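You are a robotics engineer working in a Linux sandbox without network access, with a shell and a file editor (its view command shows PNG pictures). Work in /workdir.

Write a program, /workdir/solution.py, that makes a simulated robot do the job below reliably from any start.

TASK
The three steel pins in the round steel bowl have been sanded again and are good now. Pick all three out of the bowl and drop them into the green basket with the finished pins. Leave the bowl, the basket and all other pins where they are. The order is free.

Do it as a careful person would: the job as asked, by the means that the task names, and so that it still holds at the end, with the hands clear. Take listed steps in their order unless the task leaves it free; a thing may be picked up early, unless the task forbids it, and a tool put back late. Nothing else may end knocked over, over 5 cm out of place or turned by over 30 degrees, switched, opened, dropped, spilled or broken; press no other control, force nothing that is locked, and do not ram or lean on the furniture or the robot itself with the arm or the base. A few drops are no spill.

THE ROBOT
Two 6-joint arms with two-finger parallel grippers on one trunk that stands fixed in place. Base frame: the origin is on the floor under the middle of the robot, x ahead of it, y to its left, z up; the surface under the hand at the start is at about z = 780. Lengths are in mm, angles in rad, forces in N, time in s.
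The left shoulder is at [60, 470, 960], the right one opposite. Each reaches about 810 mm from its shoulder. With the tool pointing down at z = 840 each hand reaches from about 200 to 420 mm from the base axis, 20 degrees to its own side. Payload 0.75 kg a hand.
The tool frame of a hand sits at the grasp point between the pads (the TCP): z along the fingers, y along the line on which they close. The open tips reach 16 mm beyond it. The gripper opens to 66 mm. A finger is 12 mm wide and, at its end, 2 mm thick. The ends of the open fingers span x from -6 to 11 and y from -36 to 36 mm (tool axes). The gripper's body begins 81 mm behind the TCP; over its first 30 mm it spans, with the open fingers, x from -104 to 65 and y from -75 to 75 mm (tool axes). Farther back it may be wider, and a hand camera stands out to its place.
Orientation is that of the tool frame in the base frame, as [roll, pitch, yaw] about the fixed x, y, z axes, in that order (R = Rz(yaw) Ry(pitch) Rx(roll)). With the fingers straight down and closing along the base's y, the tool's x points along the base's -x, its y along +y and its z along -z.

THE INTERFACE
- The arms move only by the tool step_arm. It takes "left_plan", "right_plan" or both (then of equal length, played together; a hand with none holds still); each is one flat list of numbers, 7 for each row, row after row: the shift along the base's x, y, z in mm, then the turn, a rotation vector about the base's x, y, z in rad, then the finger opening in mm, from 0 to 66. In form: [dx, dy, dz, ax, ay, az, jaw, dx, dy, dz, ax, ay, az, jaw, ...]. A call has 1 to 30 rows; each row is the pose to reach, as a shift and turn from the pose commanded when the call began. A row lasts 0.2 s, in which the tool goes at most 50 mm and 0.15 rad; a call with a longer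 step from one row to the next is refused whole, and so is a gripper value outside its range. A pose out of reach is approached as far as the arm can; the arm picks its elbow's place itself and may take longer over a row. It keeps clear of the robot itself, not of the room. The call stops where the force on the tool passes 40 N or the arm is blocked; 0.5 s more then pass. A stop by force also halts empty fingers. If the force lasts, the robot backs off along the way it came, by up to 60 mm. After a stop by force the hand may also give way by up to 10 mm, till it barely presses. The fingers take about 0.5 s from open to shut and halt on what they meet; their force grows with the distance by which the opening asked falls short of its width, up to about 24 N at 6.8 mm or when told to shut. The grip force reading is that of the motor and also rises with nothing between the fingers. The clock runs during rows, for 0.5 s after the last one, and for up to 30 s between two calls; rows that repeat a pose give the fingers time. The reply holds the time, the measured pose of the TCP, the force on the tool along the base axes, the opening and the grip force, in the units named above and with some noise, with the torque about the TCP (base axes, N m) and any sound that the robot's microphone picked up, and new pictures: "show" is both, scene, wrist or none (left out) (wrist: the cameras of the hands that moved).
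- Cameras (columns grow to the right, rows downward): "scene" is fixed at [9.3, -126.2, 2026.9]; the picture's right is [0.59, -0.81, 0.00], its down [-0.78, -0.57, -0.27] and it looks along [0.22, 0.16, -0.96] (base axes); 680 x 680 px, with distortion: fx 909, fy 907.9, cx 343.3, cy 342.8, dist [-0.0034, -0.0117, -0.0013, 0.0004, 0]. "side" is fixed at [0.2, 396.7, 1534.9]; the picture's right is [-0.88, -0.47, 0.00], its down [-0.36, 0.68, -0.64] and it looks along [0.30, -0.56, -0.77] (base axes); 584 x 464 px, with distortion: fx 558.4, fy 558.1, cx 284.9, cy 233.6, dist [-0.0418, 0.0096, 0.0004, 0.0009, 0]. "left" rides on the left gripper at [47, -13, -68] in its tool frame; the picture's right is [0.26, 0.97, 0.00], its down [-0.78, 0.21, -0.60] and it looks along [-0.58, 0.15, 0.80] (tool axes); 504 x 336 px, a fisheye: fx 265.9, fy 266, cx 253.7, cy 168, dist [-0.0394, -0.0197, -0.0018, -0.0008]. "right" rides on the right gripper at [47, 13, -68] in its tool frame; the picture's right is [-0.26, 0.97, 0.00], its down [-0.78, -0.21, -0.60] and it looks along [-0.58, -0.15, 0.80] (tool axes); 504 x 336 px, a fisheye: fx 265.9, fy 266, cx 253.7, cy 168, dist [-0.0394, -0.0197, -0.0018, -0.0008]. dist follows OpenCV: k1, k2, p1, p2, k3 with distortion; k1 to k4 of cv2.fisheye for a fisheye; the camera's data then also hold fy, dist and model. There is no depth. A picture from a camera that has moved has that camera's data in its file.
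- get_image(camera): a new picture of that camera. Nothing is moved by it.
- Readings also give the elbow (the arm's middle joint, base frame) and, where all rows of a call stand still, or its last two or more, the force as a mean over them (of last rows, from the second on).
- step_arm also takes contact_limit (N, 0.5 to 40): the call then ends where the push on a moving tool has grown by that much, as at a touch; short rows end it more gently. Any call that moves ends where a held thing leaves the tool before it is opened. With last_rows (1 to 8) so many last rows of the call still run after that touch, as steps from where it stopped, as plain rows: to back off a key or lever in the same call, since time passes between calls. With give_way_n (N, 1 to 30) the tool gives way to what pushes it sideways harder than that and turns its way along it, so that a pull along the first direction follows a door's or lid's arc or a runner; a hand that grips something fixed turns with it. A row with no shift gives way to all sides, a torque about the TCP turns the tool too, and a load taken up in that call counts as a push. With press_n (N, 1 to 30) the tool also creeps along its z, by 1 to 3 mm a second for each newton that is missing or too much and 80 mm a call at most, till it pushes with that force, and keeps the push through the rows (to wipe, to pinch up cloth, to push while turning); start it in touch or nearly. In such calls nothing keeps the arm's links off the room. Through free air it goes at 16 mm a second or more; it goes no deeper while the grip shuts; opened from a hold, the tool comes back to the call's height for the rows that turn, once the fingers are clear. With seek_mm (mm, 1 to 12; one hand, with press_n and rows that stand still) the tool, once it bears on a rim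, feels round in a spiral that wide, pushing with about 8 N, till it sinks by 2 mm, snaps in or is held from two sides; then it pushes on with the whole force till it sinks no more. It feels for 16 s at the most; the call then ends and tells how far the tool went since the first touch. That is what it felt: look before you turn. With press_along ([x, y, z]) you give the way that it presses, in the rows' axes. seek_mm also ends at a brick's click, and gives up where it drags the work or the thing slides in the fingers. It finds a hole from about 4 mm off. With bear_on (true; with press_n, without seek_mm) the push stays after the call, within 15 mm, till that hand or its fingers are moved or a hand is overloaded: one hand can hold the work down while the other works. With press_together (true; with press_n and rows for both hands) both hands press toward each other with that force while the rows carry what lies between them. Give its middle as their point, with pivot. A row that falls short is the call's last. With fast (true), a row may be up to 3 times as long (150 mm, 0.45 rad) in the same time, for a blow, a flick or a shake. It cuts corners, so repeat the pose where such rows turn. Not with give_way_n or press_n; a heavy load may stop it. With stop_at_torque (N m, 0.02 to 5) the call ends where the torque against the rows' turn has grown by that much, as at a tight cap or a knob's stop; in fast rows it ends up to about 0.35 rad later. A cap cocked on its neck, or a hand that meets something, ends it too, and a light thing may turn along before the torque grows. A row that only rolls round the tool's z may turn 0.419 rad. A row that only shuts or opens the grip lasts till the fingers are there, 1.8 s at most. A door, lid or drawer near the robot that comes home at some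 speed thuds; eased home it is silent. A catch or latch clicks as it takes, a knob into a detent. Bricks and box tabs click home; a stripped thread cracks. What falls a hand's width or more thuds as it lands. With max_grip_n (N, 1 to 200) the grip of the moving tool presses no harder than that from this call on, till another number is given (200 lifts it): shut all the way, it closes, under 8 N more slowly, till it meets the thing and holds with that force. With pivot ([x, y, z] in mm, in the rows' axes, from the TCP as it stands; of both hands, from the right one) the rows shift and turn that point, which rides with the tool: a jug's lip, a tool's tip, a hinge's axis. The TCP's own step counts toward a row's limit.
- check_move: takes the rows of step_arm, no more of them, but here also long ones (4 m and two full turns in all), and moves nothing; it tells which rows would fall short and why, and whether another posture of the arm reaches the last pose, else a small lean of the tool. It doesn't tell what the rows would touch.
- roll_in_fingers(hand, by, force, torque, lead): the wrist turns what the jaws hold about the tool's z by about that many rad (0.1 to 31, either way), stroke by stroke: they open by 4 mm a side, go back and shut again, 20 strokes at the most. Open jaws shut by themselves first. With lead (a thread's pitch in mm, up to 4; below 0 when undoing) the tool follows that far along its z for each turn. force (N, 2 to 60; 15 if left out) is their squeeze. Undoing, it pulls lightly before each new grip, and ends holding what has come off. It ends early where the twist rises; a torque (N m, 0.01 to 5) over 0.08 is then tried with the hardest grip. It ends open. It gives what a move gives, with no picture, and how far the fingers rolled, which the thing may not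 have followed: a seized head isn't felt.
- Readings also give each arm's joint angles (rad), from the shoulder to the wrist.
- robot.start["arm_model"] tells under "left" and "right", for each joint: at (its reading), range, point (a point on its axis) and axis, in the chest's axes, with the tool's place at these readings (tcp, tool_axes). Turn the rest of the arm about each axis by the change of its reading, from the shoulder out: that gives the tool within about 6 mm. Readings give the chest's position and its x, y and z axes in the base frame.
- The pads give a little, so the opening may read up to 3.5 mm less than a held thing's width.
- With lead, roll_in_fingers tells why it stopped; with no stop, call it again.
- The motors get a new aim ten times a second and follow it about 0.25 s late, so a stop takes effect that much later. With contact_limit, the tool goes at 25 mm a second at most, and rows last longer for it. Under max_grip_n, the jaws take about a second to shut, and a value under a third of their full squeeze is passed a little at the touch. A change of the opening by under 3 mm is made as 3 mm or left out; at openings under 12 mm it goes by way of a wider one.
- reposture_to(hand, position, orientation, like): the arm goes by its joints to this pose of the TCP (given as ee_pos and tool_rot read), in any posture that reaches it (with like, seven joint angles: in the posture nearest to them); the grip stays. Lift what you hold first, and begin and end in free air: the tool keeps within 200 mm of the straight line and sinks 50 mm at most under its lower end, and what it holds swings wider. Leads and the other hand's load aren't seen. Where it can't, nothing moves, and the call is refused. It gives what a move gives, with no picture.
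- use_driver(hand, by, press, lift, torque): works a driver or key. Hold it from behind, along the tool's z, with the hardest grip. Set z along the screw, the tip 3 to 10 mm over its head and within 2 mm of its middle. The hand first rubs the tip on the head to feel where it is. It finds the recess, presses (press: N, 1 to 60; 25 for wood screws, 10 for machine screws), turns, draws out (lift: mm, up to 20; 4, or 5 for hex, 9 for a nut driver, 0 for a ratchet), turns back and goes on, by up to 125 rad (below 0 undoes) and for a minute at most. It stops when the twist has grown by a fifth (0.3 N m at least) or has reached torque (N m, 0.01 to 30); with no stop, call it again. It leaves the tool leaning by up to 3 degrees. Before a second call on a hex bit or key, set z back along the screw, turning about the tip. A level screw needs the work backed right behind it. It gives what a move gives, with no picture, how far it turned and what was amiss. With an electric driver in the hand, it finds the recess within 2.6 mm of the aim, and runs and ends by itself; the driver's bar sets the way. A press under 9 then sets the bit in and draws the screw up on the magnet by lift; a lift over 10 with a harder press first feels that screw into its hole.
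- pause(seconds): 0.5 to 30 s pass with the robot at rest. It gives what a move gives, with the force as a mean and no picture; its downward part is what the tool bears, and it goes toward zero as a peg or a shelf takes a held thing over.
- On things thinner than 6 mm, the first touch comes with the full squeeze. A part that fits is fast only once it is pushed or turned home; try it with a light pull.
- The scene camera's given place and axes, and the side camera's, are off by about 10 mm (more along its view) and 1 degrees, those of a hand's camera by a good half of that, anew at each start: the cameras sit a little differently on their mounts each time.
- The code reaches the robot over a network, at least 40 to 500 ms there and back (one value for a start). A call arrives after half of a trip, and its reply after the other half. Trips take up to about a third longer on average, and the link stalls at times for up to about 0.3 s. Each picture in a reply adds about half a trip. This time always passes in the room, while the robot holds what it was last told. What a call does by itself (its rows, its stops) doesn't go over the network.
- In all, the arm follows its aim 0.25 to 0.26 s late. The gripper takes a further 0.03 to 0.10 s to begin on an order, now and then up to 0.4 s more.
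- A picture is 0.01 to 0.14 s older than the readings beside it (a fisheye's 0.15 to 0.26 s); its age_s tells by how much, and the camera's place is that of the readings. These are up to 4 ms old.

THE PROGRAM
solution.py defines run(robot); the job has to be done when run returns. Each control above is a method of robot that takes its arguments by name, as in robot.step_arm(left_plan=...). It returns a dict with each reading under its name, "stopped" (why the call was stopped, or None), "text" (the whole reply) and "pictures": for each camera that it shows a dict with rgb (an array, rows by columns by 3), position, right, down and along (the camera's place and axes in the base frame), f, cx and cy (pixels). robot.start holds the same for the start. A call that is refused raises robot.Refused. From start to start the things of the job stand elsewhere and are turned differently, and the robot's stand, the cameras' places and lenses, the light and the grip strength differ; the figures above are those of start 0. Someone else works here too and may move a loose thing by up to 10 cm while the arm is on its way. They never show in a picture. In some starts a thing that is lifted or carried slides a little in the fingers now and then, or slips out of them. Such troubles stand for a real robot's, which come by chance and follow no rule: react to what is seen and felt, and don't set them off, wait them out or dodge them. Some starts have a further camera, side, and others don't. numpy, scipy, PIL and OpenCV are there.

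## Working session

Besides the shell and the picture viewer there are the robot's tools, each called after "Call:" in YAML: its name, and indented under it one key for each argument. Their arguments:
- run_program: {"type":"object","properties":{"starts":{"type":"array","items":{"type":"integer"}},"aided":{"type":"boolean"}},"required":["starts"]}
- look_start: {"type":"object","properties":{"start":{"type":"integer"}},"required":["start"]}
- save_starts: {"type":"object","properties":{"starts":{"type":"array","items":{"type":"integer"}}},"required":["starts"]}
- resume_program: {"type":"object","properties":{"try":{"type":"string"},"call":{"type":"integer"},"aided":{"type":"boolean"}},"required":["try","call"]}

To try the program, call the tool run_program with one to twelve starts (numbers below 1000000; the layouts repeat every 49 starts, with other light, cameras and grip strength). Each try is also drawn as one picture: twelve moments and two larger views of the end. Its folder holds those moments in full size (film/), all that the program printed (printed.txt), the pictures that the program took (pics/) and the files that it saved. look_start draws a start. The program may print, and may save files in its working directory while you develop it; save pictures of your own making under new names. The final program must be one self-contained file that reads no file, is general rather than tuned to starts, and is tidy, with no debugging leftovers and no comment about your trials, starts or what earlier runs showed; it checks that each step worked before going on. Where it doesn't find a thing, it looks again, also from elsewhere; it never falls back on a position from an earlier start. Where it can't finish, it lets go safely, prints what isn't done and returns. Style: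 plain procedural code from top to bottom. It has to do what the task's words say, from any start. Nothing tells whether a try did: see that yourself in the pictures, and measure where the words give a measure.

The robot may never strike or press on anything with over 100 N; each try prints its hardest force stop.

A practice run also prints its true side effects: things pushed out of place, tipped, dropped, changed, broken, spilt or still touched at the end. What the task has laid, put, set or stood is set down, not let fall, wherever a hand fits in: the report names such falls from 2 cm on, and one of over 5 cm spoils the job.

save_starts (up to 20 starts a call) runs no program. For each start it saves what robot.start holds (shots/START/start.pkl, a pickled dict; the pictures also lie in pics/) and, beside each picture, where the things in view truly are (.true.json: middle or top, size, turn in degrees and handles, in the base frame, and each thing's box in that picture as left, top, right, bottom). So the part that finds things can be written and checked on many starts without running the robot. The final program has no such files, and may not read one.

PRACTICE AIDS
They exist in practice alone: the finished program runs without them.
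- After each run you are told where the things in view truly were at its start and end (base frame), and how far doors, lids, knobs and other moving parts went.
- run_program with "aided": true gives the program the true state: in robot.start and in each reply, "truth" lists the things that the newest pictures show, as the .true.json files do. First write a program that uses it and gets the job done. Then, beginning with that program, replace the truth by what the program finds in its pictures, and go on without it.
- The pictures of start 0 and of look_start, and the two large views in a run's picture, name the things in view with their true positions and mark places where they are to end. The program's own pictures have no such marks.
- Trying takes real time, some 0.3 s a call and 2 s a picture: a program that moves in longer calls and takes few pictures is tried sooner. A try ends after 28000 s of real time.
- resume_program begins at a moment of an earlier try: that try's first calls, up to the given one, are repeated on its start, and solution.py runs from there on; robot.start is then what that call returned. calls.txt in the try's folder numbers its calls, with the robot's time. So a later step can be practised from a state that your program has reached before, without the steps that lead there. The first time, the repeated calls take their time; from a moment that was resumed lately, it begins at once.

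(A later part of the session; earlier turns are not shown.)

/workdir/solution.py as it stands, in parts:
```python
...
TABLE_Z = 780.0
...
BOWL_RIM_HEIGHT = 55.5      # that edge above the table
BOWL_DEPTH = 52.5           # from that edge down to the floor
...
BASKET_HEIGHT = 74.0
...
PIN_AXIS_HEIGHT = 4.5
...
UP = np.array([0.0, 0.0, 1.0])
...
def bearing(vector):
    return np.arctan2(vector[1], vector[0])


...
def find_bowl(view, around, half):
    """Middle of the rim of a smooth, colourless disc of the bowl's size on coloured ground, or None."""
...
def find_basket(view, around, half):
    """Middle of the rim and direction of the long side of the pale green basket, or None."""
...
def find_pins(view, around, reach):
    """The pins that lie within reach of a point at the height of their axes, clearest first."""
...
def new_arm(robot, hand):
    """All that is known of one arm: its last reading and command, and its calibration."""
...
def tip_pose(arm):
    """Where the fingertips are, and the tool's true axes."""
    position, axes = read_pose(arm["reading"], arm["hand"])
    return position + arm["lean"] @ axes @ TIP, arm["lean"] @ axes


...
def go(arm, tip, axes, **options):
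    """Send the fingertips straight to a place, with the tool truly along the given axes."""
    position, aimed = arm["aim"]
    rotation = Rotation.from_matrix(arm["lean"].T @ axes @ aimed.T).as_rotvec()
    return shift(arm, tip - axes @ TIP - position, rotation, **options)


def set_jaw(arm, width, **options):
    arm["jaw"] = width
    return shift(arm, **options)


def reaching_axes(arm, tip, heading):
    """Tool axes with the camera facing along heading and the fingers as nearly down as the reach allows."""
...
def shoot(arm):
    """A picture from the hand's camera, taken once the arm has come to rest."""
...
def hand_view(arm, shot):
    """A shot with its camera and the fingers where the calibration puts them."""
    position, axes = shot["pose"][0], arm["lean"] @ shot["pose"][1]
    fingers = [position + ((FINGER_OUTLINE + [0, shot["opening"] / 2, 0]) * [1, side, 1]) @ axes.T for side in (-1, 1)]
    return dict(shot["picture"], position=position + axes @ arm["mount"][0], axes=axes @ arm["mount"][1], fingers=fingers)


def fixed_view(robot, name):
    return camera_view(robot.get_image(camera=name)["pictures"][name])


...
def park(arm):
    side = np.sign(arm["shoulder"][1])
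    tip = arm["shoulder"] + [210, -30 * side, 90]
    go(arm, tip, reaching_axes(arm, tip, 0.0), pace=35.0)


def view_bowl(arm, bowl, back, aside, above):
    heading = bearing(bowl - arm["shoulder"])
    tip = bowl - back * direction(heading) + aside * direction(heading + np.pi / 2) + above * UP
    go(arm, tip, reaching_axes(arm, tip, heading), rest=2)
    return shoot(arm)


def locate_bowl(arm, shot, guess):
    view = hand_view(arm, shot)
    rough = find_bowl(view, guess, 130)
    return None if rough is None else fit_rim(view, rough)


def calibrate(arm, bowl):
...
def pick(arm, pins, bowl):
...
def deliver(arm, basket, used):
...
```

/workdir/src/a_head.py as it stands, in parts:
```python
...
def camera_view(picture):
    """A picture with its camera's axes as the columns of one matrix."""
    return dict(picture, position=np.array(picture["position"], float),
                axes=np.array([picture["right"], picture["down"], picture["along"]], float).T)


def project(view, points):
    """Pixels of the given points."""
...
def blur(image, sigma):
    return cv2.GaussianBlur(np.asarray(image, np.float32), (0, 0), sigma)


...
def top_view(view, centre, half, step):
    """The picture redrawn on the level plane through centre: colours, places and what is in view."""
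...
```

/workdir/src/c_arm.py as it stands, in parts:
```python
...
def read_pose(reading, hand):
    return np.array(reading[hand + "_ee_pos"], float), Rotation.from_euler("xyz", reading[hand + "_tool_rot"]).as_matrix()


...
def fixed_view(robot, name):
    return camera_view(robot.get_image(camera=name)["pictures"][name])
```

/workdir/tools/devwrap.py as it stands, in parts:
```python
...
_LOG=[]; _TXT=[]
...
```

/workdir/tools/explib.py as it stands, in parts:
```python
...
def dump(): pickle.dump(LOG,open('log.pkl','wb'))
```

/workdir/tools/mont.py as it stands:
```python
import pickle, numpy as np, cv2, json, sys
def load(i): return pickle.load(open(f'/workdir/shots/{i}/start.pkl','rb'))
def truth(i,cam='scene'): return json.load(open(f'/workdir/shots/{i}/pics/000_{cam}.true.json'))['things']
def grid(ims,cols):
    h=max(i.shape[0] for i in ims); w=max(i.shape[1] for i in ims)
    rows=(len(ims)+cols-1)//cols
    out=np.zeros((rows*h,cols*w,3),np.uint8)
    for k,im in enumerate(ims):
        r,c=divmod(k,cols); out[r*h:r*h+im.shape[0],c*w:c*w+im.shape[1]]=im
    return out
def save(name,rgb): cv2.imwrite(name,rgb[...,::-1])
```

View /workdir/view/a.png

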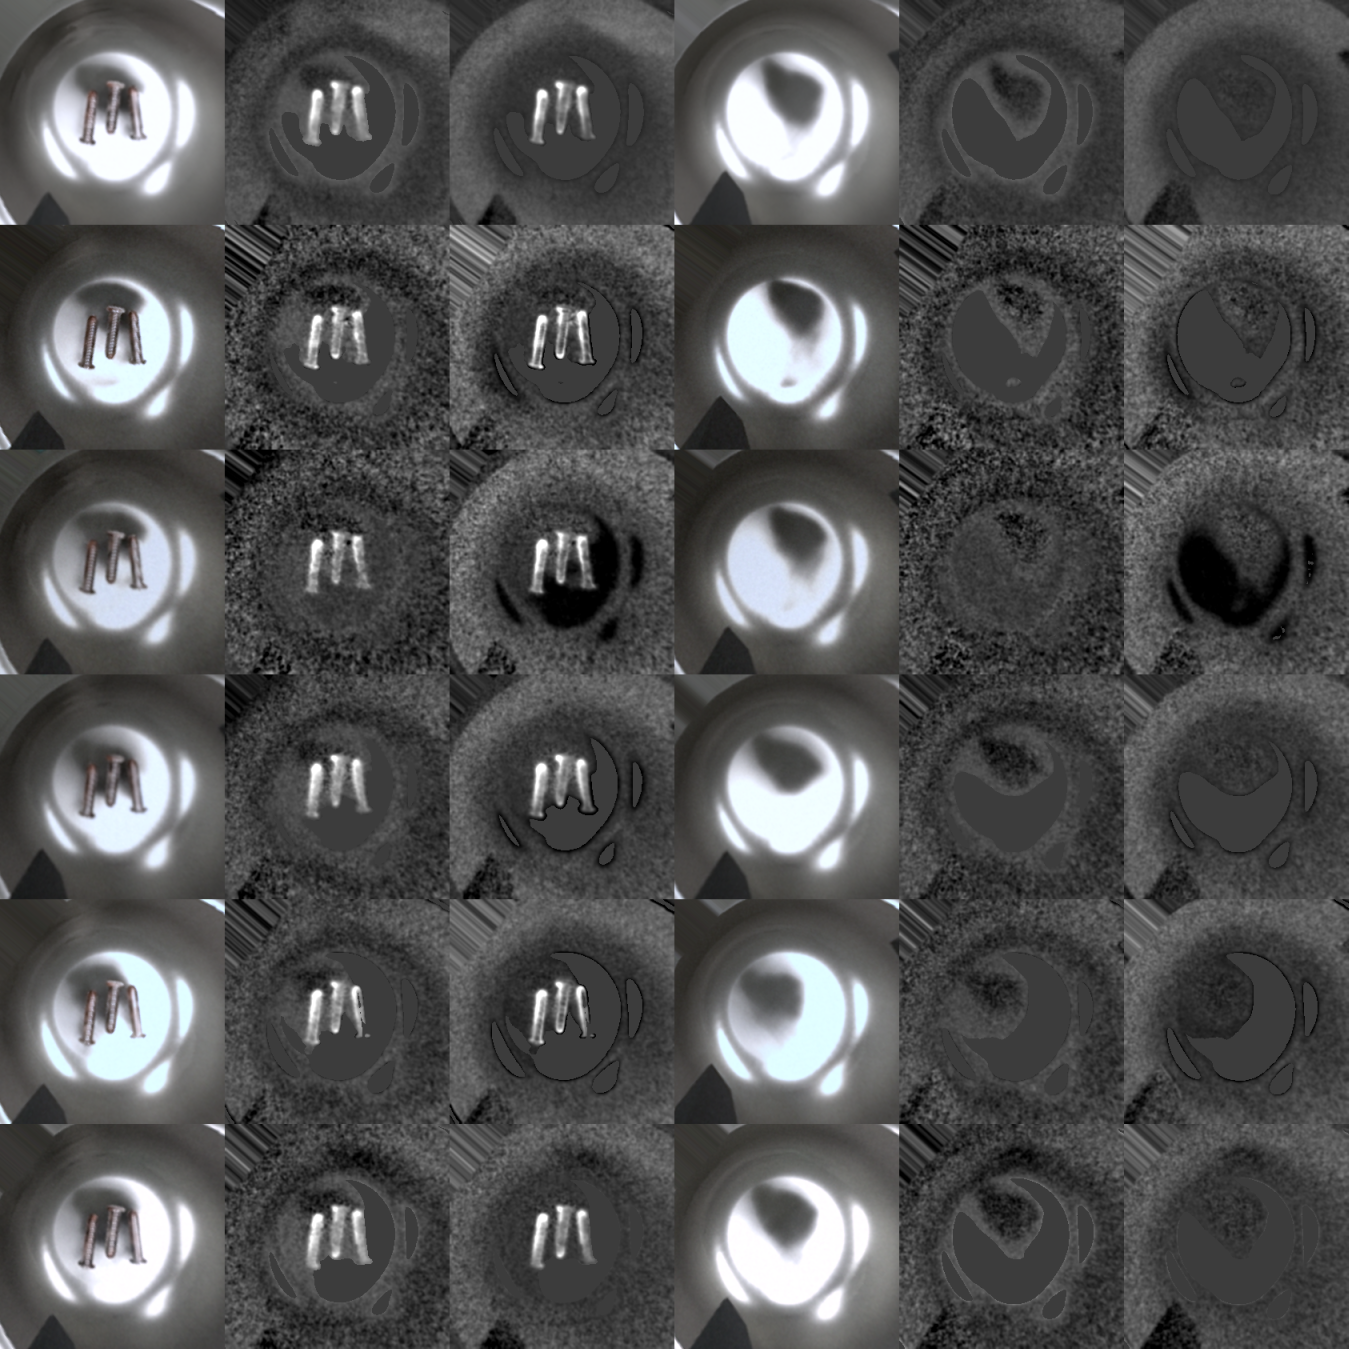

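```bash
cd /workdir && cat > tools/e4.py <<'E'
def run(robot):
    left, arm = new_arm(robot, "left"), new_arm(robot, "right")
    park(left); park(arm)
    scene = fixed_view(robot, "scene")
    seen = find_bowl(scene, np.array([400, 0, TABLE_Z + BOWL_RIM_HEIGHT]), 350)
    bowl = calibrate(arm, seen)
    offset = bowl - seen
    basket = find_basket(scene, np.array([450, 100, TABLE_Z + BASKET_HEIGHT - 2]), 350)
    basket["centre"] = basket["centre"] + offset
    for k,dy in enumerate((None, 88, 113)):
        arm["jaw"] = 66.0
        shot = view_bowl(arm, bowl, 22, 0, 45)
        bowl = locate_bowl(arm, shot, bowl)
        pins = [p for p in find_pins(hand_view(arm, shot), bowl + (PIN_AXIS_HEIGHT - BOWL_DEPTH) * UP, 28) if p['match']>.45]
        if not pick(arm, pins, bowl): continue
        if dy is None:
            deliver(arm, basket, [])
            arm["jaw"]=66.0; set_jaw(arm,66.0); _LOG.append(('view','basket',hand_view(arm, shoot(arm)),basket))
            fixed_view(robot,"scene")
        else:
            here, now = tip_pose(arm)
            go(arm, np.r_[here[:2], 885], now)
            tip=np.array([bowl[0]+20+25*k, bowl[1]+dy, 885])
            go(arm, tip, reaching_axes(arm, tip, bearing(tip - arm["shoulder"])),rest=2)
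            set_jaw(arm, 20.0, rest=2)
        go(arm, bowl + 65 * UP, reaching_axes(arm, bowl + 65 * UP, bearing(bowl - arm["shoulder"])))
    arm["jaw"]=66.0
    for dx,dy,z in ((0,90,900),(60,90,900),(30,60,930),(100,30,900),(-30,60,900),(80,-80,900)):
        tip=np.array([bowl[0]+dx,bowl[1]+dy,z])
        go(arm, tip, reaching_axes(arm, tip, bearing(tip - arm["shoulder"])),rest=2)
        _LOG.append(('view','table',hand_view(arm, shoot(arm)),bowl))
    park(arm); fixed_view(robot,"scene")
E
cat src/[a-d]_*.py tools/e4.py tools/devwrap.py > solution.py
```

```text
(no output)
```

Call:
run_program:
  starts: [7,15,18,12]

```text
start 7: the program ran to its end; ended at 138 s after 91 calls; force stops 0; side effects: none; picture: runs/008_start7/film.png
truly, at the start (base frame, mm): rejected pin middle [346.0, -102.0, 788.0], turned -82.0 degrees; green basket middle [408.0, 231.0, 817.0], turned -98.0 degrees; rejected pin middle [360.0, -107.0, 788.0], turned 95.0 degrees; rejected pin middle [374.0, -105.0, 788.0], turned -96.0 degrees; steel bowl middle [360.0, -105.0, 809.0], turned -90.0 degrees; finished pin middle [387.0, 187.0, 787.0], turned 5.0 degrees; rough pin middle [416.0, -175.0, 784.0], turned -156.0 degrees; finished pin middle [411.0, 208.0, 787.0], turned -152.0 degrees; rough pin middle [402.0, -241.0, 784.0], turned 62.0 degrees; rough pin middle [407.0, -257.0, 788.0], turned -153.0 degrees; rough pin middle [453.0, -234.0, 793.0], turned 30.0 degrees; rough pin middle [439.0, -259.0, 795.0], turned -165.0 degrees; rough pin middle [438.0, -236.0, 784.0], turned -9.0 degrees; rough pin middle [452.0, -212.0, 784.0], turned 36.0 degrees; finished pin middle [402.0, 256.0, 787.0], turned -18.0 degrees; rough pin middle [426.0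, -254.0, 784.0], turned -32.0 degrees
truly, at the end (base frame, mm): rejected pin middle [274.0, 190.0, 787.0], turned -112.0 degrees; green basket middle [408.0, 231.0, 817.0], turned -98.0 degrees; rejected pin middle [429.0, 47.0, 784.0], turned 88.0 degrees; rejected pin middle [394.0, -29.0, 784.0], turned -16.0 degrees; on-off key middle [339.0, 469.0, 817.0], slid to -0.0 (shut 0.0, open 2.0); tare key middle [332.0, 505.0, 817.0], slid to -0.0 (shut 0.0, open 2.0); sanding sponge middle [355.0, -372.0, 793.0]; parts scale middle [392.0, 537.0, 802.0], turned -80.0 degrees; rough pin middle [421.0, -343.0, 784.0], turned 83.0 degrees; rough pin middle [440.0, -381.0, 784.0], turned 125.0 degrees; rough pin middle [438.0, -365.0, 784.0], turned -47.0 degrees; rough pin middle [443.0, -353.0, 784.0], turned 128.0 degrees; rough pin middle [468.0, -379.0, 784.0], turned 59.0 degrees; rough pin middle [479.0, -435.0, 784.0], turned 35.0 degrees; rough pin middle [465.0, -368.0, 784.0], turned 47.0 degrees; rough pin middle [448.0, -329.0, 784.0], turned -161.0 degrees
truly, parts that move: on-off key slides from 0 (shut) to 2 (open) mm: -0 at the start, -0 to -0 on the way, -0 at the end; tare key slides from 0 (shut) to 2 (open) mm: -0 at the start, -0 to -0 on the way, -0 at the end

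start 15: the program ran to its end; ended at 130 s after 86 calls; force stops 0; side effects: none; picture: runs/008_start15/film.png
truly, at the start (base frame, mm): rejected pin middle [296.0, -102.0, 788.0], turned -82.0 degrees; green basket middle [407.0, 213.0, 817.0], turned 3.0 degrees; rejected pin middle [310.0, -107.0, 788.0], turned 95.0 degrees; rejected pin middle [324.0, -105.0, 788.0], turned -96.0 degrees; rough pin middle [415.0, -246.0, 800.0], turned -138.0 degrees; rough pin middle [389.0, -259.0, 795.0], turned -165.0 degrees; rough pin middle [392.0, -268.0, 796.0], turned -170.0 degrees; rough pin middle [403.0, -234.0, 793.0], turned 30.0 degrees; rough pin middle [357.0, -257.0, 788.0], turned -153.0 degrees; rough pin middle [409.0, -258.0, 793.0], turned -72.0 degrees; rough pin middle [421.0, -258.0, 797.0], turned -93.0 degrees; rough pin middle [428.0, -249.0, 798.0], turned 120.0 degrees; rough pin middle [412.0, -241.0, 792.0], turned 56.0 degrees; rough pin middle [352.0, -241.0, 784.0], turned 62.0 degrees; rough pin middle [393.0, -263.0, 789.0], turned 113.0 degrees; rough pin middle [450.0, -233.0, 799.0], turned -2.0 degrees
truly, at the end (base frame, mm): rejected pin middle [361.0, 90.0, 787.0], turned -116.0 degrees; green basket middle [407.0, 213.0, 817.0], turned 3.0 degrees; rejected pin middle [379.0, 4.0, 818.0], turned 57.0 degrees; rejected pin middle [380.0, -45.0, 784.0], turned -124.0 degrees; on-off key middle [289.0, 469.0, 817.0], slid to -0.0 (shut 0.0, open 2.0); tare key middle [282.0, 505.0, 817.0], slid to -0.0 (shut 0.0, open 2.0); sanding sponge middle [305.0, -372.0, 793.0]; parts scale middle [342.0, 537.0, 802.0], turned -80.0 degrees; rough pin middle [390.0, -381.0, 784.0], turned 125.0 degrees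; rough pin middle [371.0, -343.0, 784.0], turned 83.0 degrees; rough pin middle [388.0, -365.0, 784.0], turned -47.0 degrees; rough pin middle [393.0, -353.0, 784.0], turned 128.0 degrees; rough pin middle [429.0, -435.0, 784.0], turned 35.0 degrees; rough pin middle [418.0, -380.0, 784.0], turned 59.0 degrees; rough pin middle [415.0, -368.0, 784.0], turned 47.0 degrees; rough pin middle [412.0, -344.0, 784.0], turned 80.0 degrees
truly, parts that move: on-off key slides from 0 (shut) to 2 (open) mm: -0 at the start, -0 to -0 on the way, -0 at the end; tare key slides from 0 (shut) to 2 (open) mm: -0 at the start, -0 to -0 on the way, -0 at the end

start 18: the program ran to its end; ended at 129 s after 90 calls; force stops 0; side effects: none; picture: runs/008_start18/film.png
truly, at the start (base frame, mm): rejected pin middle [296.0, -102.0, 788.0], turned -82.0 degrees; green basket middle [358.0, 193.0, 817.0], turned 15.0 degrees; rejected pin middle [310.0, -107.0, 788.0], turned 95.0 degrees; rejected pin middle [324.0, -105.0, 788.0], turned -96.0 degrees; rough pin middle [415.0, -245.0, 800.0], turned -138.0 degrees; rough pin middle [403.0, -234.0, 793.0], turned 30.0 degrees; rough pin middle [389.0, -259.0, 795.0], turned -165.0 degrees; rough pin middle [393.0, -268.0, 796.0], turned -170.0 degrees; rough pin middle [428.0, -249.0, 798.0], turned 120.0 degrees; rough pin middle [422.0, -258.0, 797.0], turned -93.0 degrees; rough pin middle [443.0, -202.0, 797.0], turned 99.0 degrees; rough pin middle [412.0, -241.0, 792.0], turned 56.0 degrees; rough pin middle [409.0, -258.0, 793.0], turned -72.0 degrees; rough pin middle [450.0, -233.0, 799.0], turned -2.0 degrees; rough pin middle [439.0, -227.0, 796.0], turned 30.0 degrees; rough pin middle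 [357.0, -257.0, 788.0], turned -153.0 degrees
truly, at the end (base frame, mm): rejected pin middle [335.0, 61.0, 787.0], turned -119.0 degrees; green basket middle [358.0, 193.0, 817.0], turned 15.0 degrees; rejected pin middle [413.0, 39.0, 784.0], turned 101.0 degrees; rejected pin middle [384.0, -52.0, 784.0], turned 86.0 degrees; on-off key middle [289.0, 469.0, 817.0], slid to -0.0 (shut 0.0, open 2.0); tare key middle [282.0, 505.0, 817.0], slid to -0.0 (shut 0.0, open 2.0); sanding sponge middle [305.0, -372.0, 793.0]; parts scale middle [342.0, 537.0, 802.0], turned -80.0 degrees; rough pin middle [390.0, -381.0, 784.0], turned 125.0 degrees; rough pin middle [371.0, -343.0, 784.0], turned 83.0 degrees; rough pin middle [388.0, -365.0, 784.0], turned -47.0 degrees; rough pin middle [393.0, -353.0, 784.0], turned 128.0 degrees; rough pin middle [429.0, -435.0, 784.0], turned 35.0 degrees; rough pin middle [418.0, -379.0, 784.0], turned 59.0 degrees; rough pin middle [415.0, -368.0, 784.0], turned 47.0 degrees; rough pin middle [412.0, -344.0, 784.0], turned 80.0 degrees
truly, parts that move: on-off key slides from 0 (shut) to 2 (open) mm: -0 at the start, -0 to -0 on the way, -0 at the end; tare key slides from 0 (shut) to 2 (open) mm: -0 at the start, -0 to -0 on the way, -0 at the end

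start 12: the program ran to its end; ended at 136 s after 86 calls; force stops 0; side effects: none; picture: runs/008_start12/film.png
truly, at the start (base frame, mm): rejected pin middle [296.0, -102.0, 788.0], turned -82.0 degrees; green basket middle [495.0, 142.0, 817.0], turned 86.0 degrees; rejected pin middle [310.0, -107.0, 788.0], turned 95.0 degrees; rejected pin middle [324.0, -105.0, 788.0], turned -96.0 degrees; rough pin middle [415.0, -246.0, 800.0], turned -138.0 degrees; rough pin middle [403.0, -234.0, 793.0], turned 30.0 degrees; rough pin middle [389.0, -259.0, 795.0], turned -165.0 degrees; rough pin middle [443.0, -202.0, 797.0], turned 99.0 degrees; rough pin middle [392.0, -268.0, 796.0], turned -170.0 degrees; rough pin middle [428.0, -249.0, 798.0], turned 120.0 degrees; rough pin middle [450.0, -233.0, 799.0], turned -2.0 degrees; rough pin middle [421.0, -258.0, 797.0], turned -93.0 degrees; rough pin middle [412.0, -241.0, 792.0], turned 56.0 degrees; open pin bag middle [558.0, -119.0, 881.0]; rough pin middle [439.0, -227.0, 796.0], turned 30.0 degrees; rough pin middle [409.0, -258.0, 793.0], turned -72.0 degrees
truly, at the end (base frame, mm): rejected pin middle [365.0, 92.0, 787.0], turned -120.0 degrees; green basket middle [495.0, 142.0, 817.0], turned 86.0 degrees; rejected pin middle [366.0, 8.0, 817.0], turned -107.0 degrees; rejected pin middle [376.0, -43.0, 784.0], turned 34.0 degrees; on-off key middle [289.0, 469.0, 817.0], slid to -0.0 (shut 0.0, open 2.0); tare key middle [282.0, 505.0, 817.0], slid to -0.0 (shut 0.0, open 2.0); sanding sponge middle [305.0, -372.0, 793.0]; parts scale middle [342.0, 537.0, 802.0], turned -80.0 degrees; rough pin middle [390.0, -381.0, 784.0], turned 125.0 degrees; rough pin middle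 [388.0, -365.0, 784.0], turned -47.0 degrees; rough pin middle [371.0, -343.0, 784.0], turned 83.0 degrees; rough pin middle [393.0, -353.0, 784.0], turned 128.0 degrees; rough pin middle [429.0, -435.0, 784.0], turned 35.0 degrees; rough pin middle [418.0, -380.0, 784.0], turned 59.0 degrees; rough pin middle [415.0, -368.0, 784.0], turned 47.0 degrees; rough pin middle [412.0, -344.0, 784.0], turned 80.0 degrees
truly, parts that move: on-off key slides from 0 (shut) to 2 (open) mm: -0 at the start, -0 to -0 on the way, -0 at the end; tare key slides from 0 (shut) to 2 (open) mm: -0 at the start, -0 to -0 on the way, -0 at the end
```

```bash
cd /workdir && cat > tools/pins3.py <<'E'
import sys,pickle,glob; sys.path.insert(0,'/workdir/tools')
from mont import *
ims=[]
for s in (7,15,18,12):
    L=pickle.load(open(f'/workdir/runs/008_start{s}/log.pkl','rb'))
    V=[e for e in L if e[0]=='view']
    ims+= [V[0][2]['rgb'],V[1][2]['rgb'],V[2][2]['rgb']]
save('/workdir/view/a.png',grid(ims,3))
E
python3 tools/pins3.py
```

```text
(no output)
```

View /workdir/view/a.png

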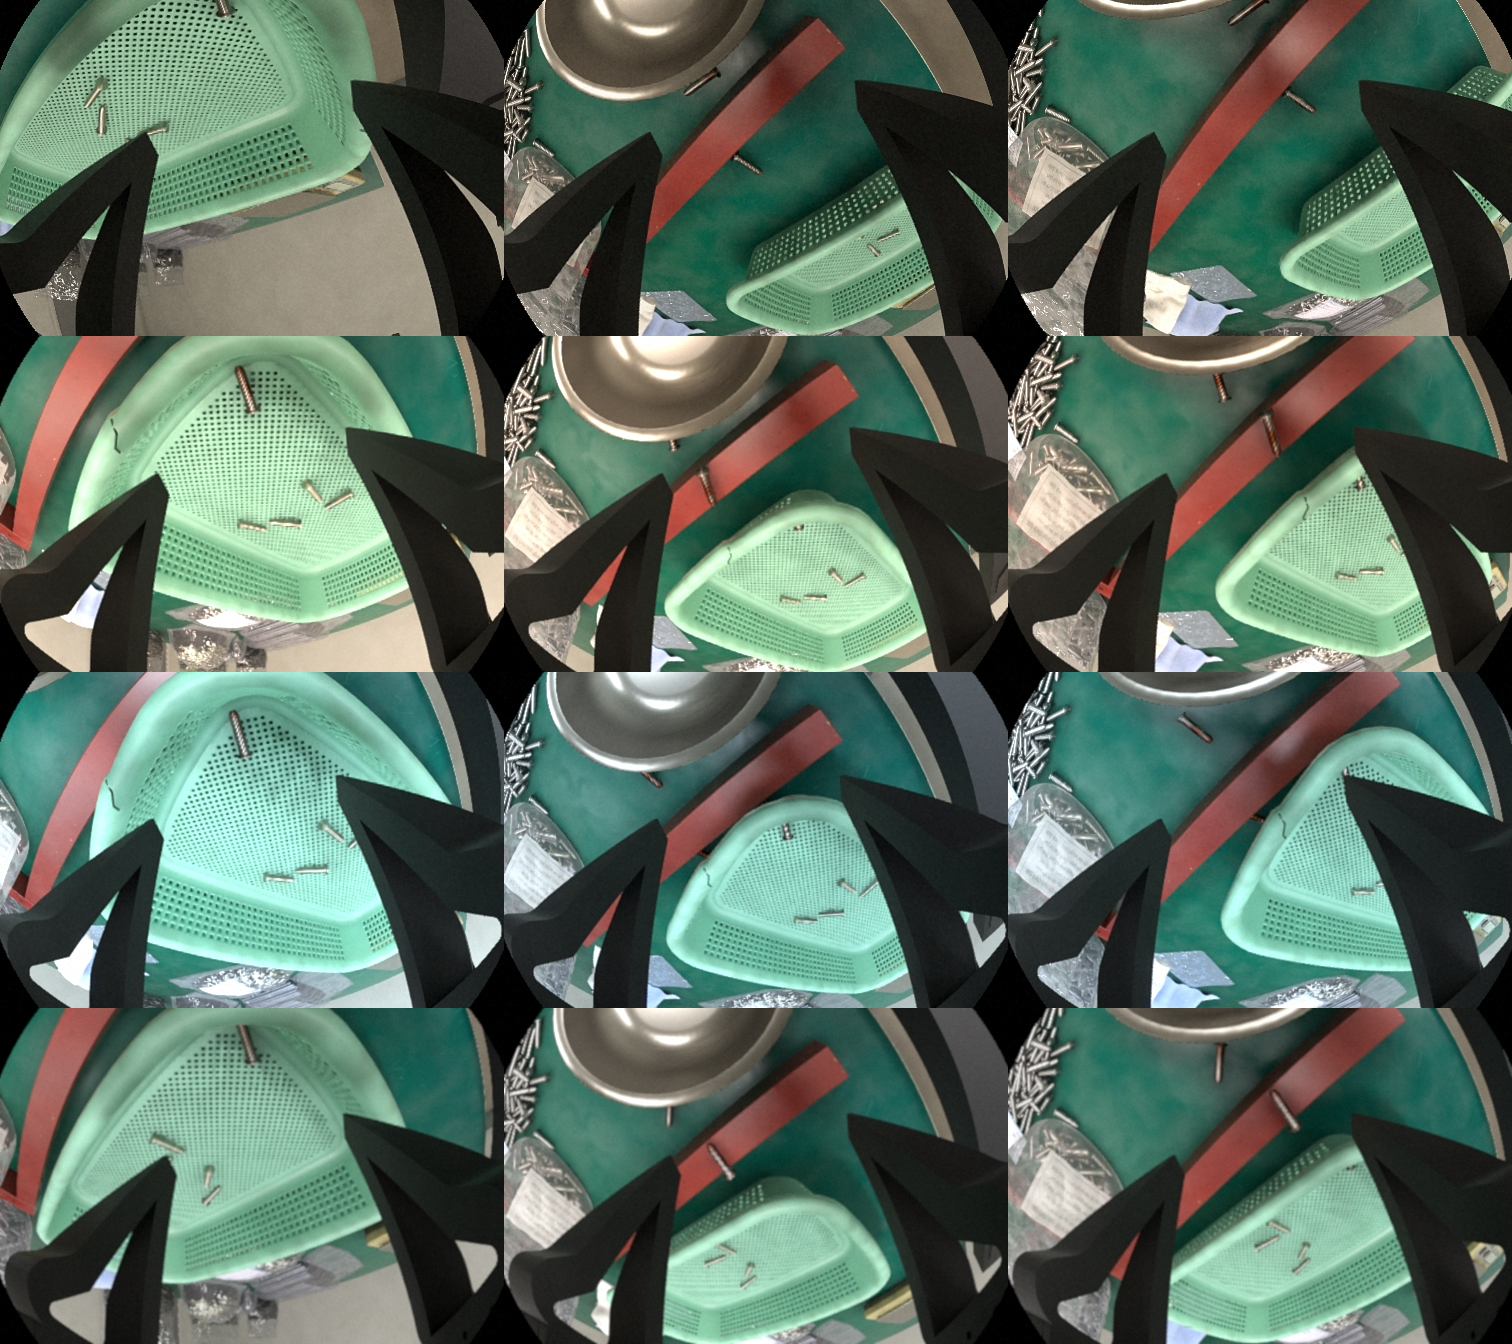

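```bash
cd /workdir && cat > tools/pins4.py <<'E'
import sys,pickle,glob; sys.path.insert(0,'/workdir/tools')
from mont import *
exec(open('/workdir/src/a_head.py').read()); exec(open('/workdir/src/b_see.py').read())
ims=[]; store={}
for s in (7,15,18,12):
    L=pickle.load(open(f'/workdir/runs/008_start{s}/log.pkl','rb'))
    a=[e for e in L if e[0]=='fn' and e[1]=='find_pins'][0][2]
    c,p,seen=top_view(a[0],a[1],60,1); m=seen&(np.linalg.norm(p-a[1],axis=-1)<60)&(c.max(-1)<225)&(c.min(-1)>45)
    w=np.median(c[m]/c[m][:,1:2],0)
    V=[e for e in L if e[0]=='view']; store[s]=(w,V)
    bowl=V[1][3]
    for v,ctr in ((V[2][2],np.r_[bowl[:2]+[70,85],786]),(V[0][2],np.r_[V[0][3]['centre'][:2]+[-60,-60],788])):
        c,p,seen=top_view(v,ctr,85,0.5)
        red,green,blue=np.moveaxis(np.log(blur(c,1.0)/w+25),-1,0)
        rr=red-green-0.5*(green-blue)
        ims.append(np.clip(c/w,0,255).astype(np.uint8))
        col=cv2.applyColorMap(np.clip(128+np.sign(rr)*np.sqrt(np.abs(rr))*160,0,255).astype(np.uint8),cv2.COLORMAP_TURBO)[...,::-1]
        ims.append(col)
pickle.dump(store,open('/workdir/tools/strays.pkl','wb'))
save('/workdir/view/a.png',grid(ims,4))
print(L[0][3]['arm_model']['right']['range'])
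E
python3 tools/pins4.py
```

```text
[[-3.05433, 3.05433], [-1.81514, 1.22173], [0.0, 0.0], [0.03491, 3.10669], [-3.05433, 3.05433], [-1.8326, 2.19911], [-3.05433, 3.05433]]
```

View /workdir/view/a.png

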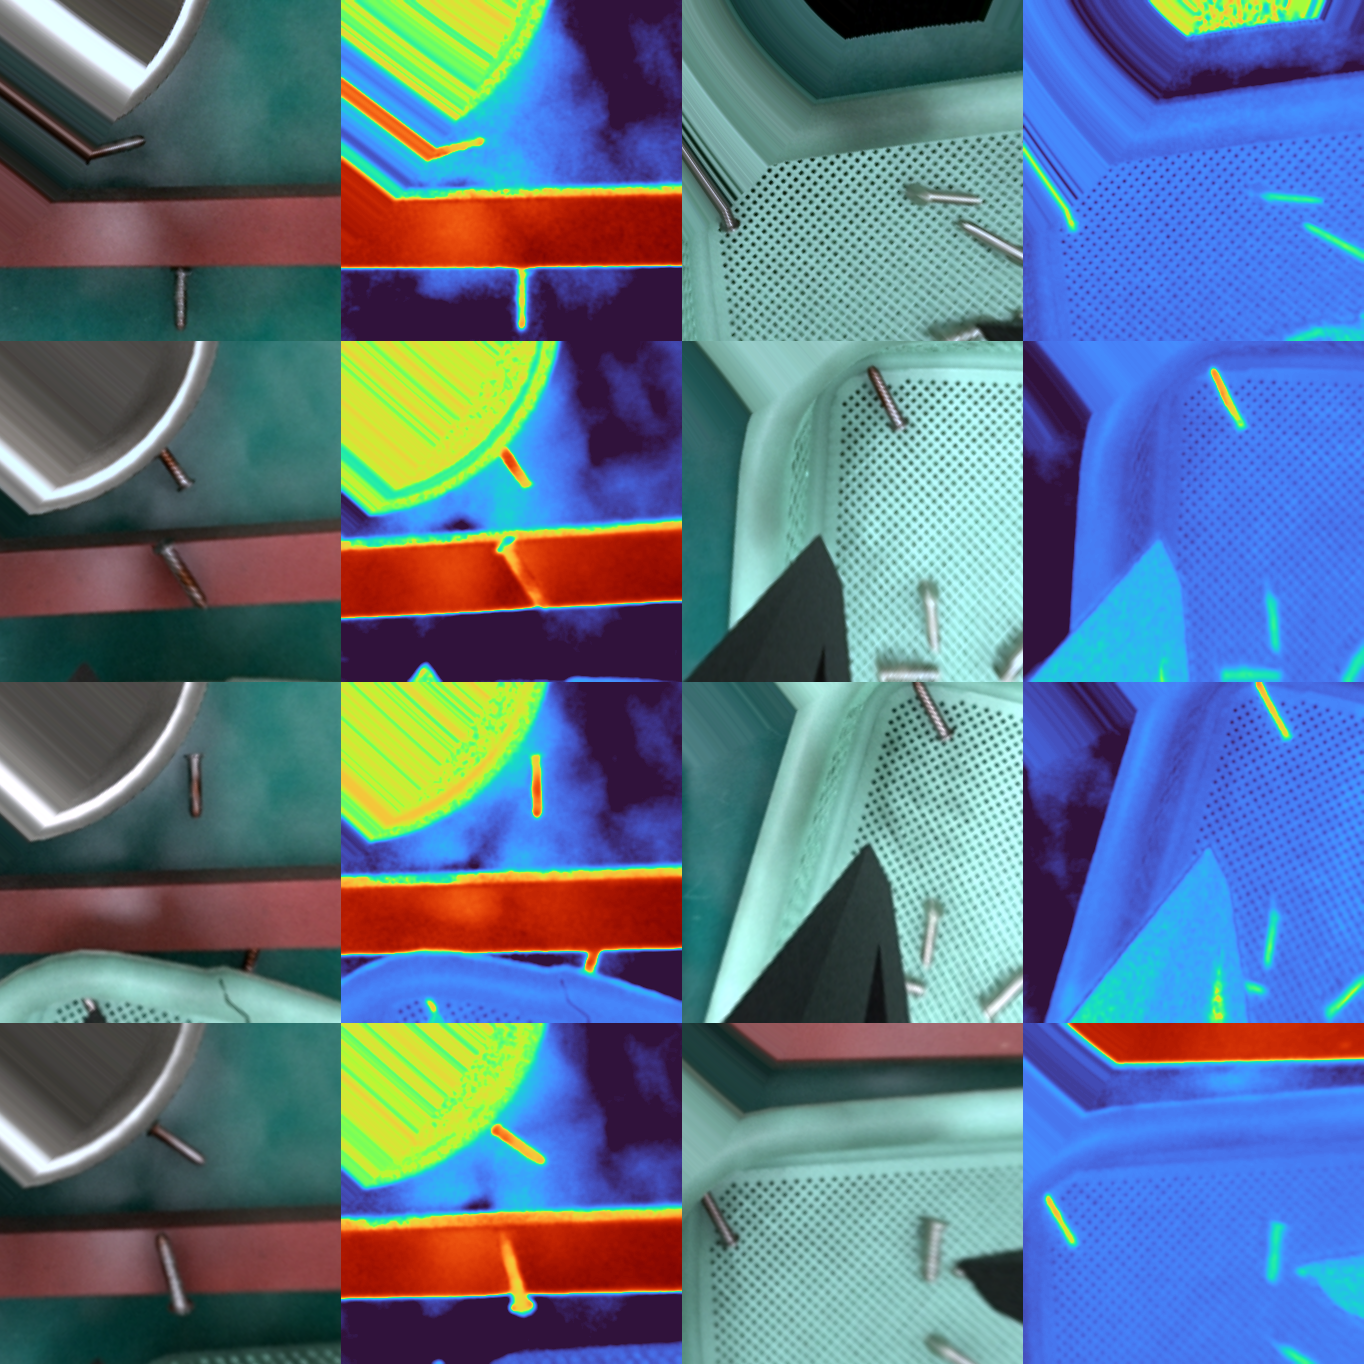

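```bash
cd /workdir && cat > tools/diff1.py <<'E'
import sys,pickle,glob; sys.path.insert(0,'/workdir/tools')
from mont import *
exec(open('/workdir/src/a_head.py').read()); exec(open('/workdir/src/b_see.py').read()); exec(open('/workdir/src/c_arm.py').read())
ims=[]
for s in (7,15,18,12):
    L=pickle.load(open(f'/workdir/runs/008_start{s}/log.pkl','rb'))
    S=[camera_view(e[3]['pictures']['scene']) for e in L if e[0]=='call' and e[1]=='get_image']
    old,p,seen=top_view(S[0],np.array([380,30,785.]),200,1.5); new=top_view(S[-1],np.array([380,30,785.]),200,1.5)[0]
    d=np.log(blur(new,.7)+25)-np.log(blur(old,.7)+25); d-=np.median(d,(0,1)); d=np.abs(d).max(-1)
    ims.append(np.repeat(np.clip(d*500,0,255).astype(np.uint8)[...,None],3,2))
top=grid(ims,4)
# finger shape
ims=[]
for i,cam,hand in ((3,'side','right'),(5,'side','left'),(9,'side','left'),(18,'scene','left')):
    st=load(i); v=camera_view(st['pictures'][cam]); pos,ax=read_pose(st,hand)
    c=project(v,pos+ax@[0,0,-50]); K=3
    im=cv2.getRectSubPix(v['rgb'],(130,130),tuple(map(float,c))); im=np.clip(255*(im/255.)**0.55,0,255).astype(np.uint8)
    im=cv2.resize(im,None,fx=K,fy=K,interpolation=cv2.INTER_CUBIC)
    for side in(-1,1):
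        for h in range(0,100,12):
            w=5+.28*h;t=2+.42*h
            P=np.array([[3+a*w,side*(33+b*t),16-h] for a,b in((-1,0),(1,0),(1,1),(-1,1))])
            px=(project(v,pos+P@ax.T)-c+65)*K
            for q in px: cv2.circle(im,tuple(q.astype(int)),1,(255,0,0),-1)
    ims.append(im)
save('/workdir/view/a.png',grid([top,grid(ims,4)],1))
E
python3 tools/diff1.py
```

```text
(no output)
```

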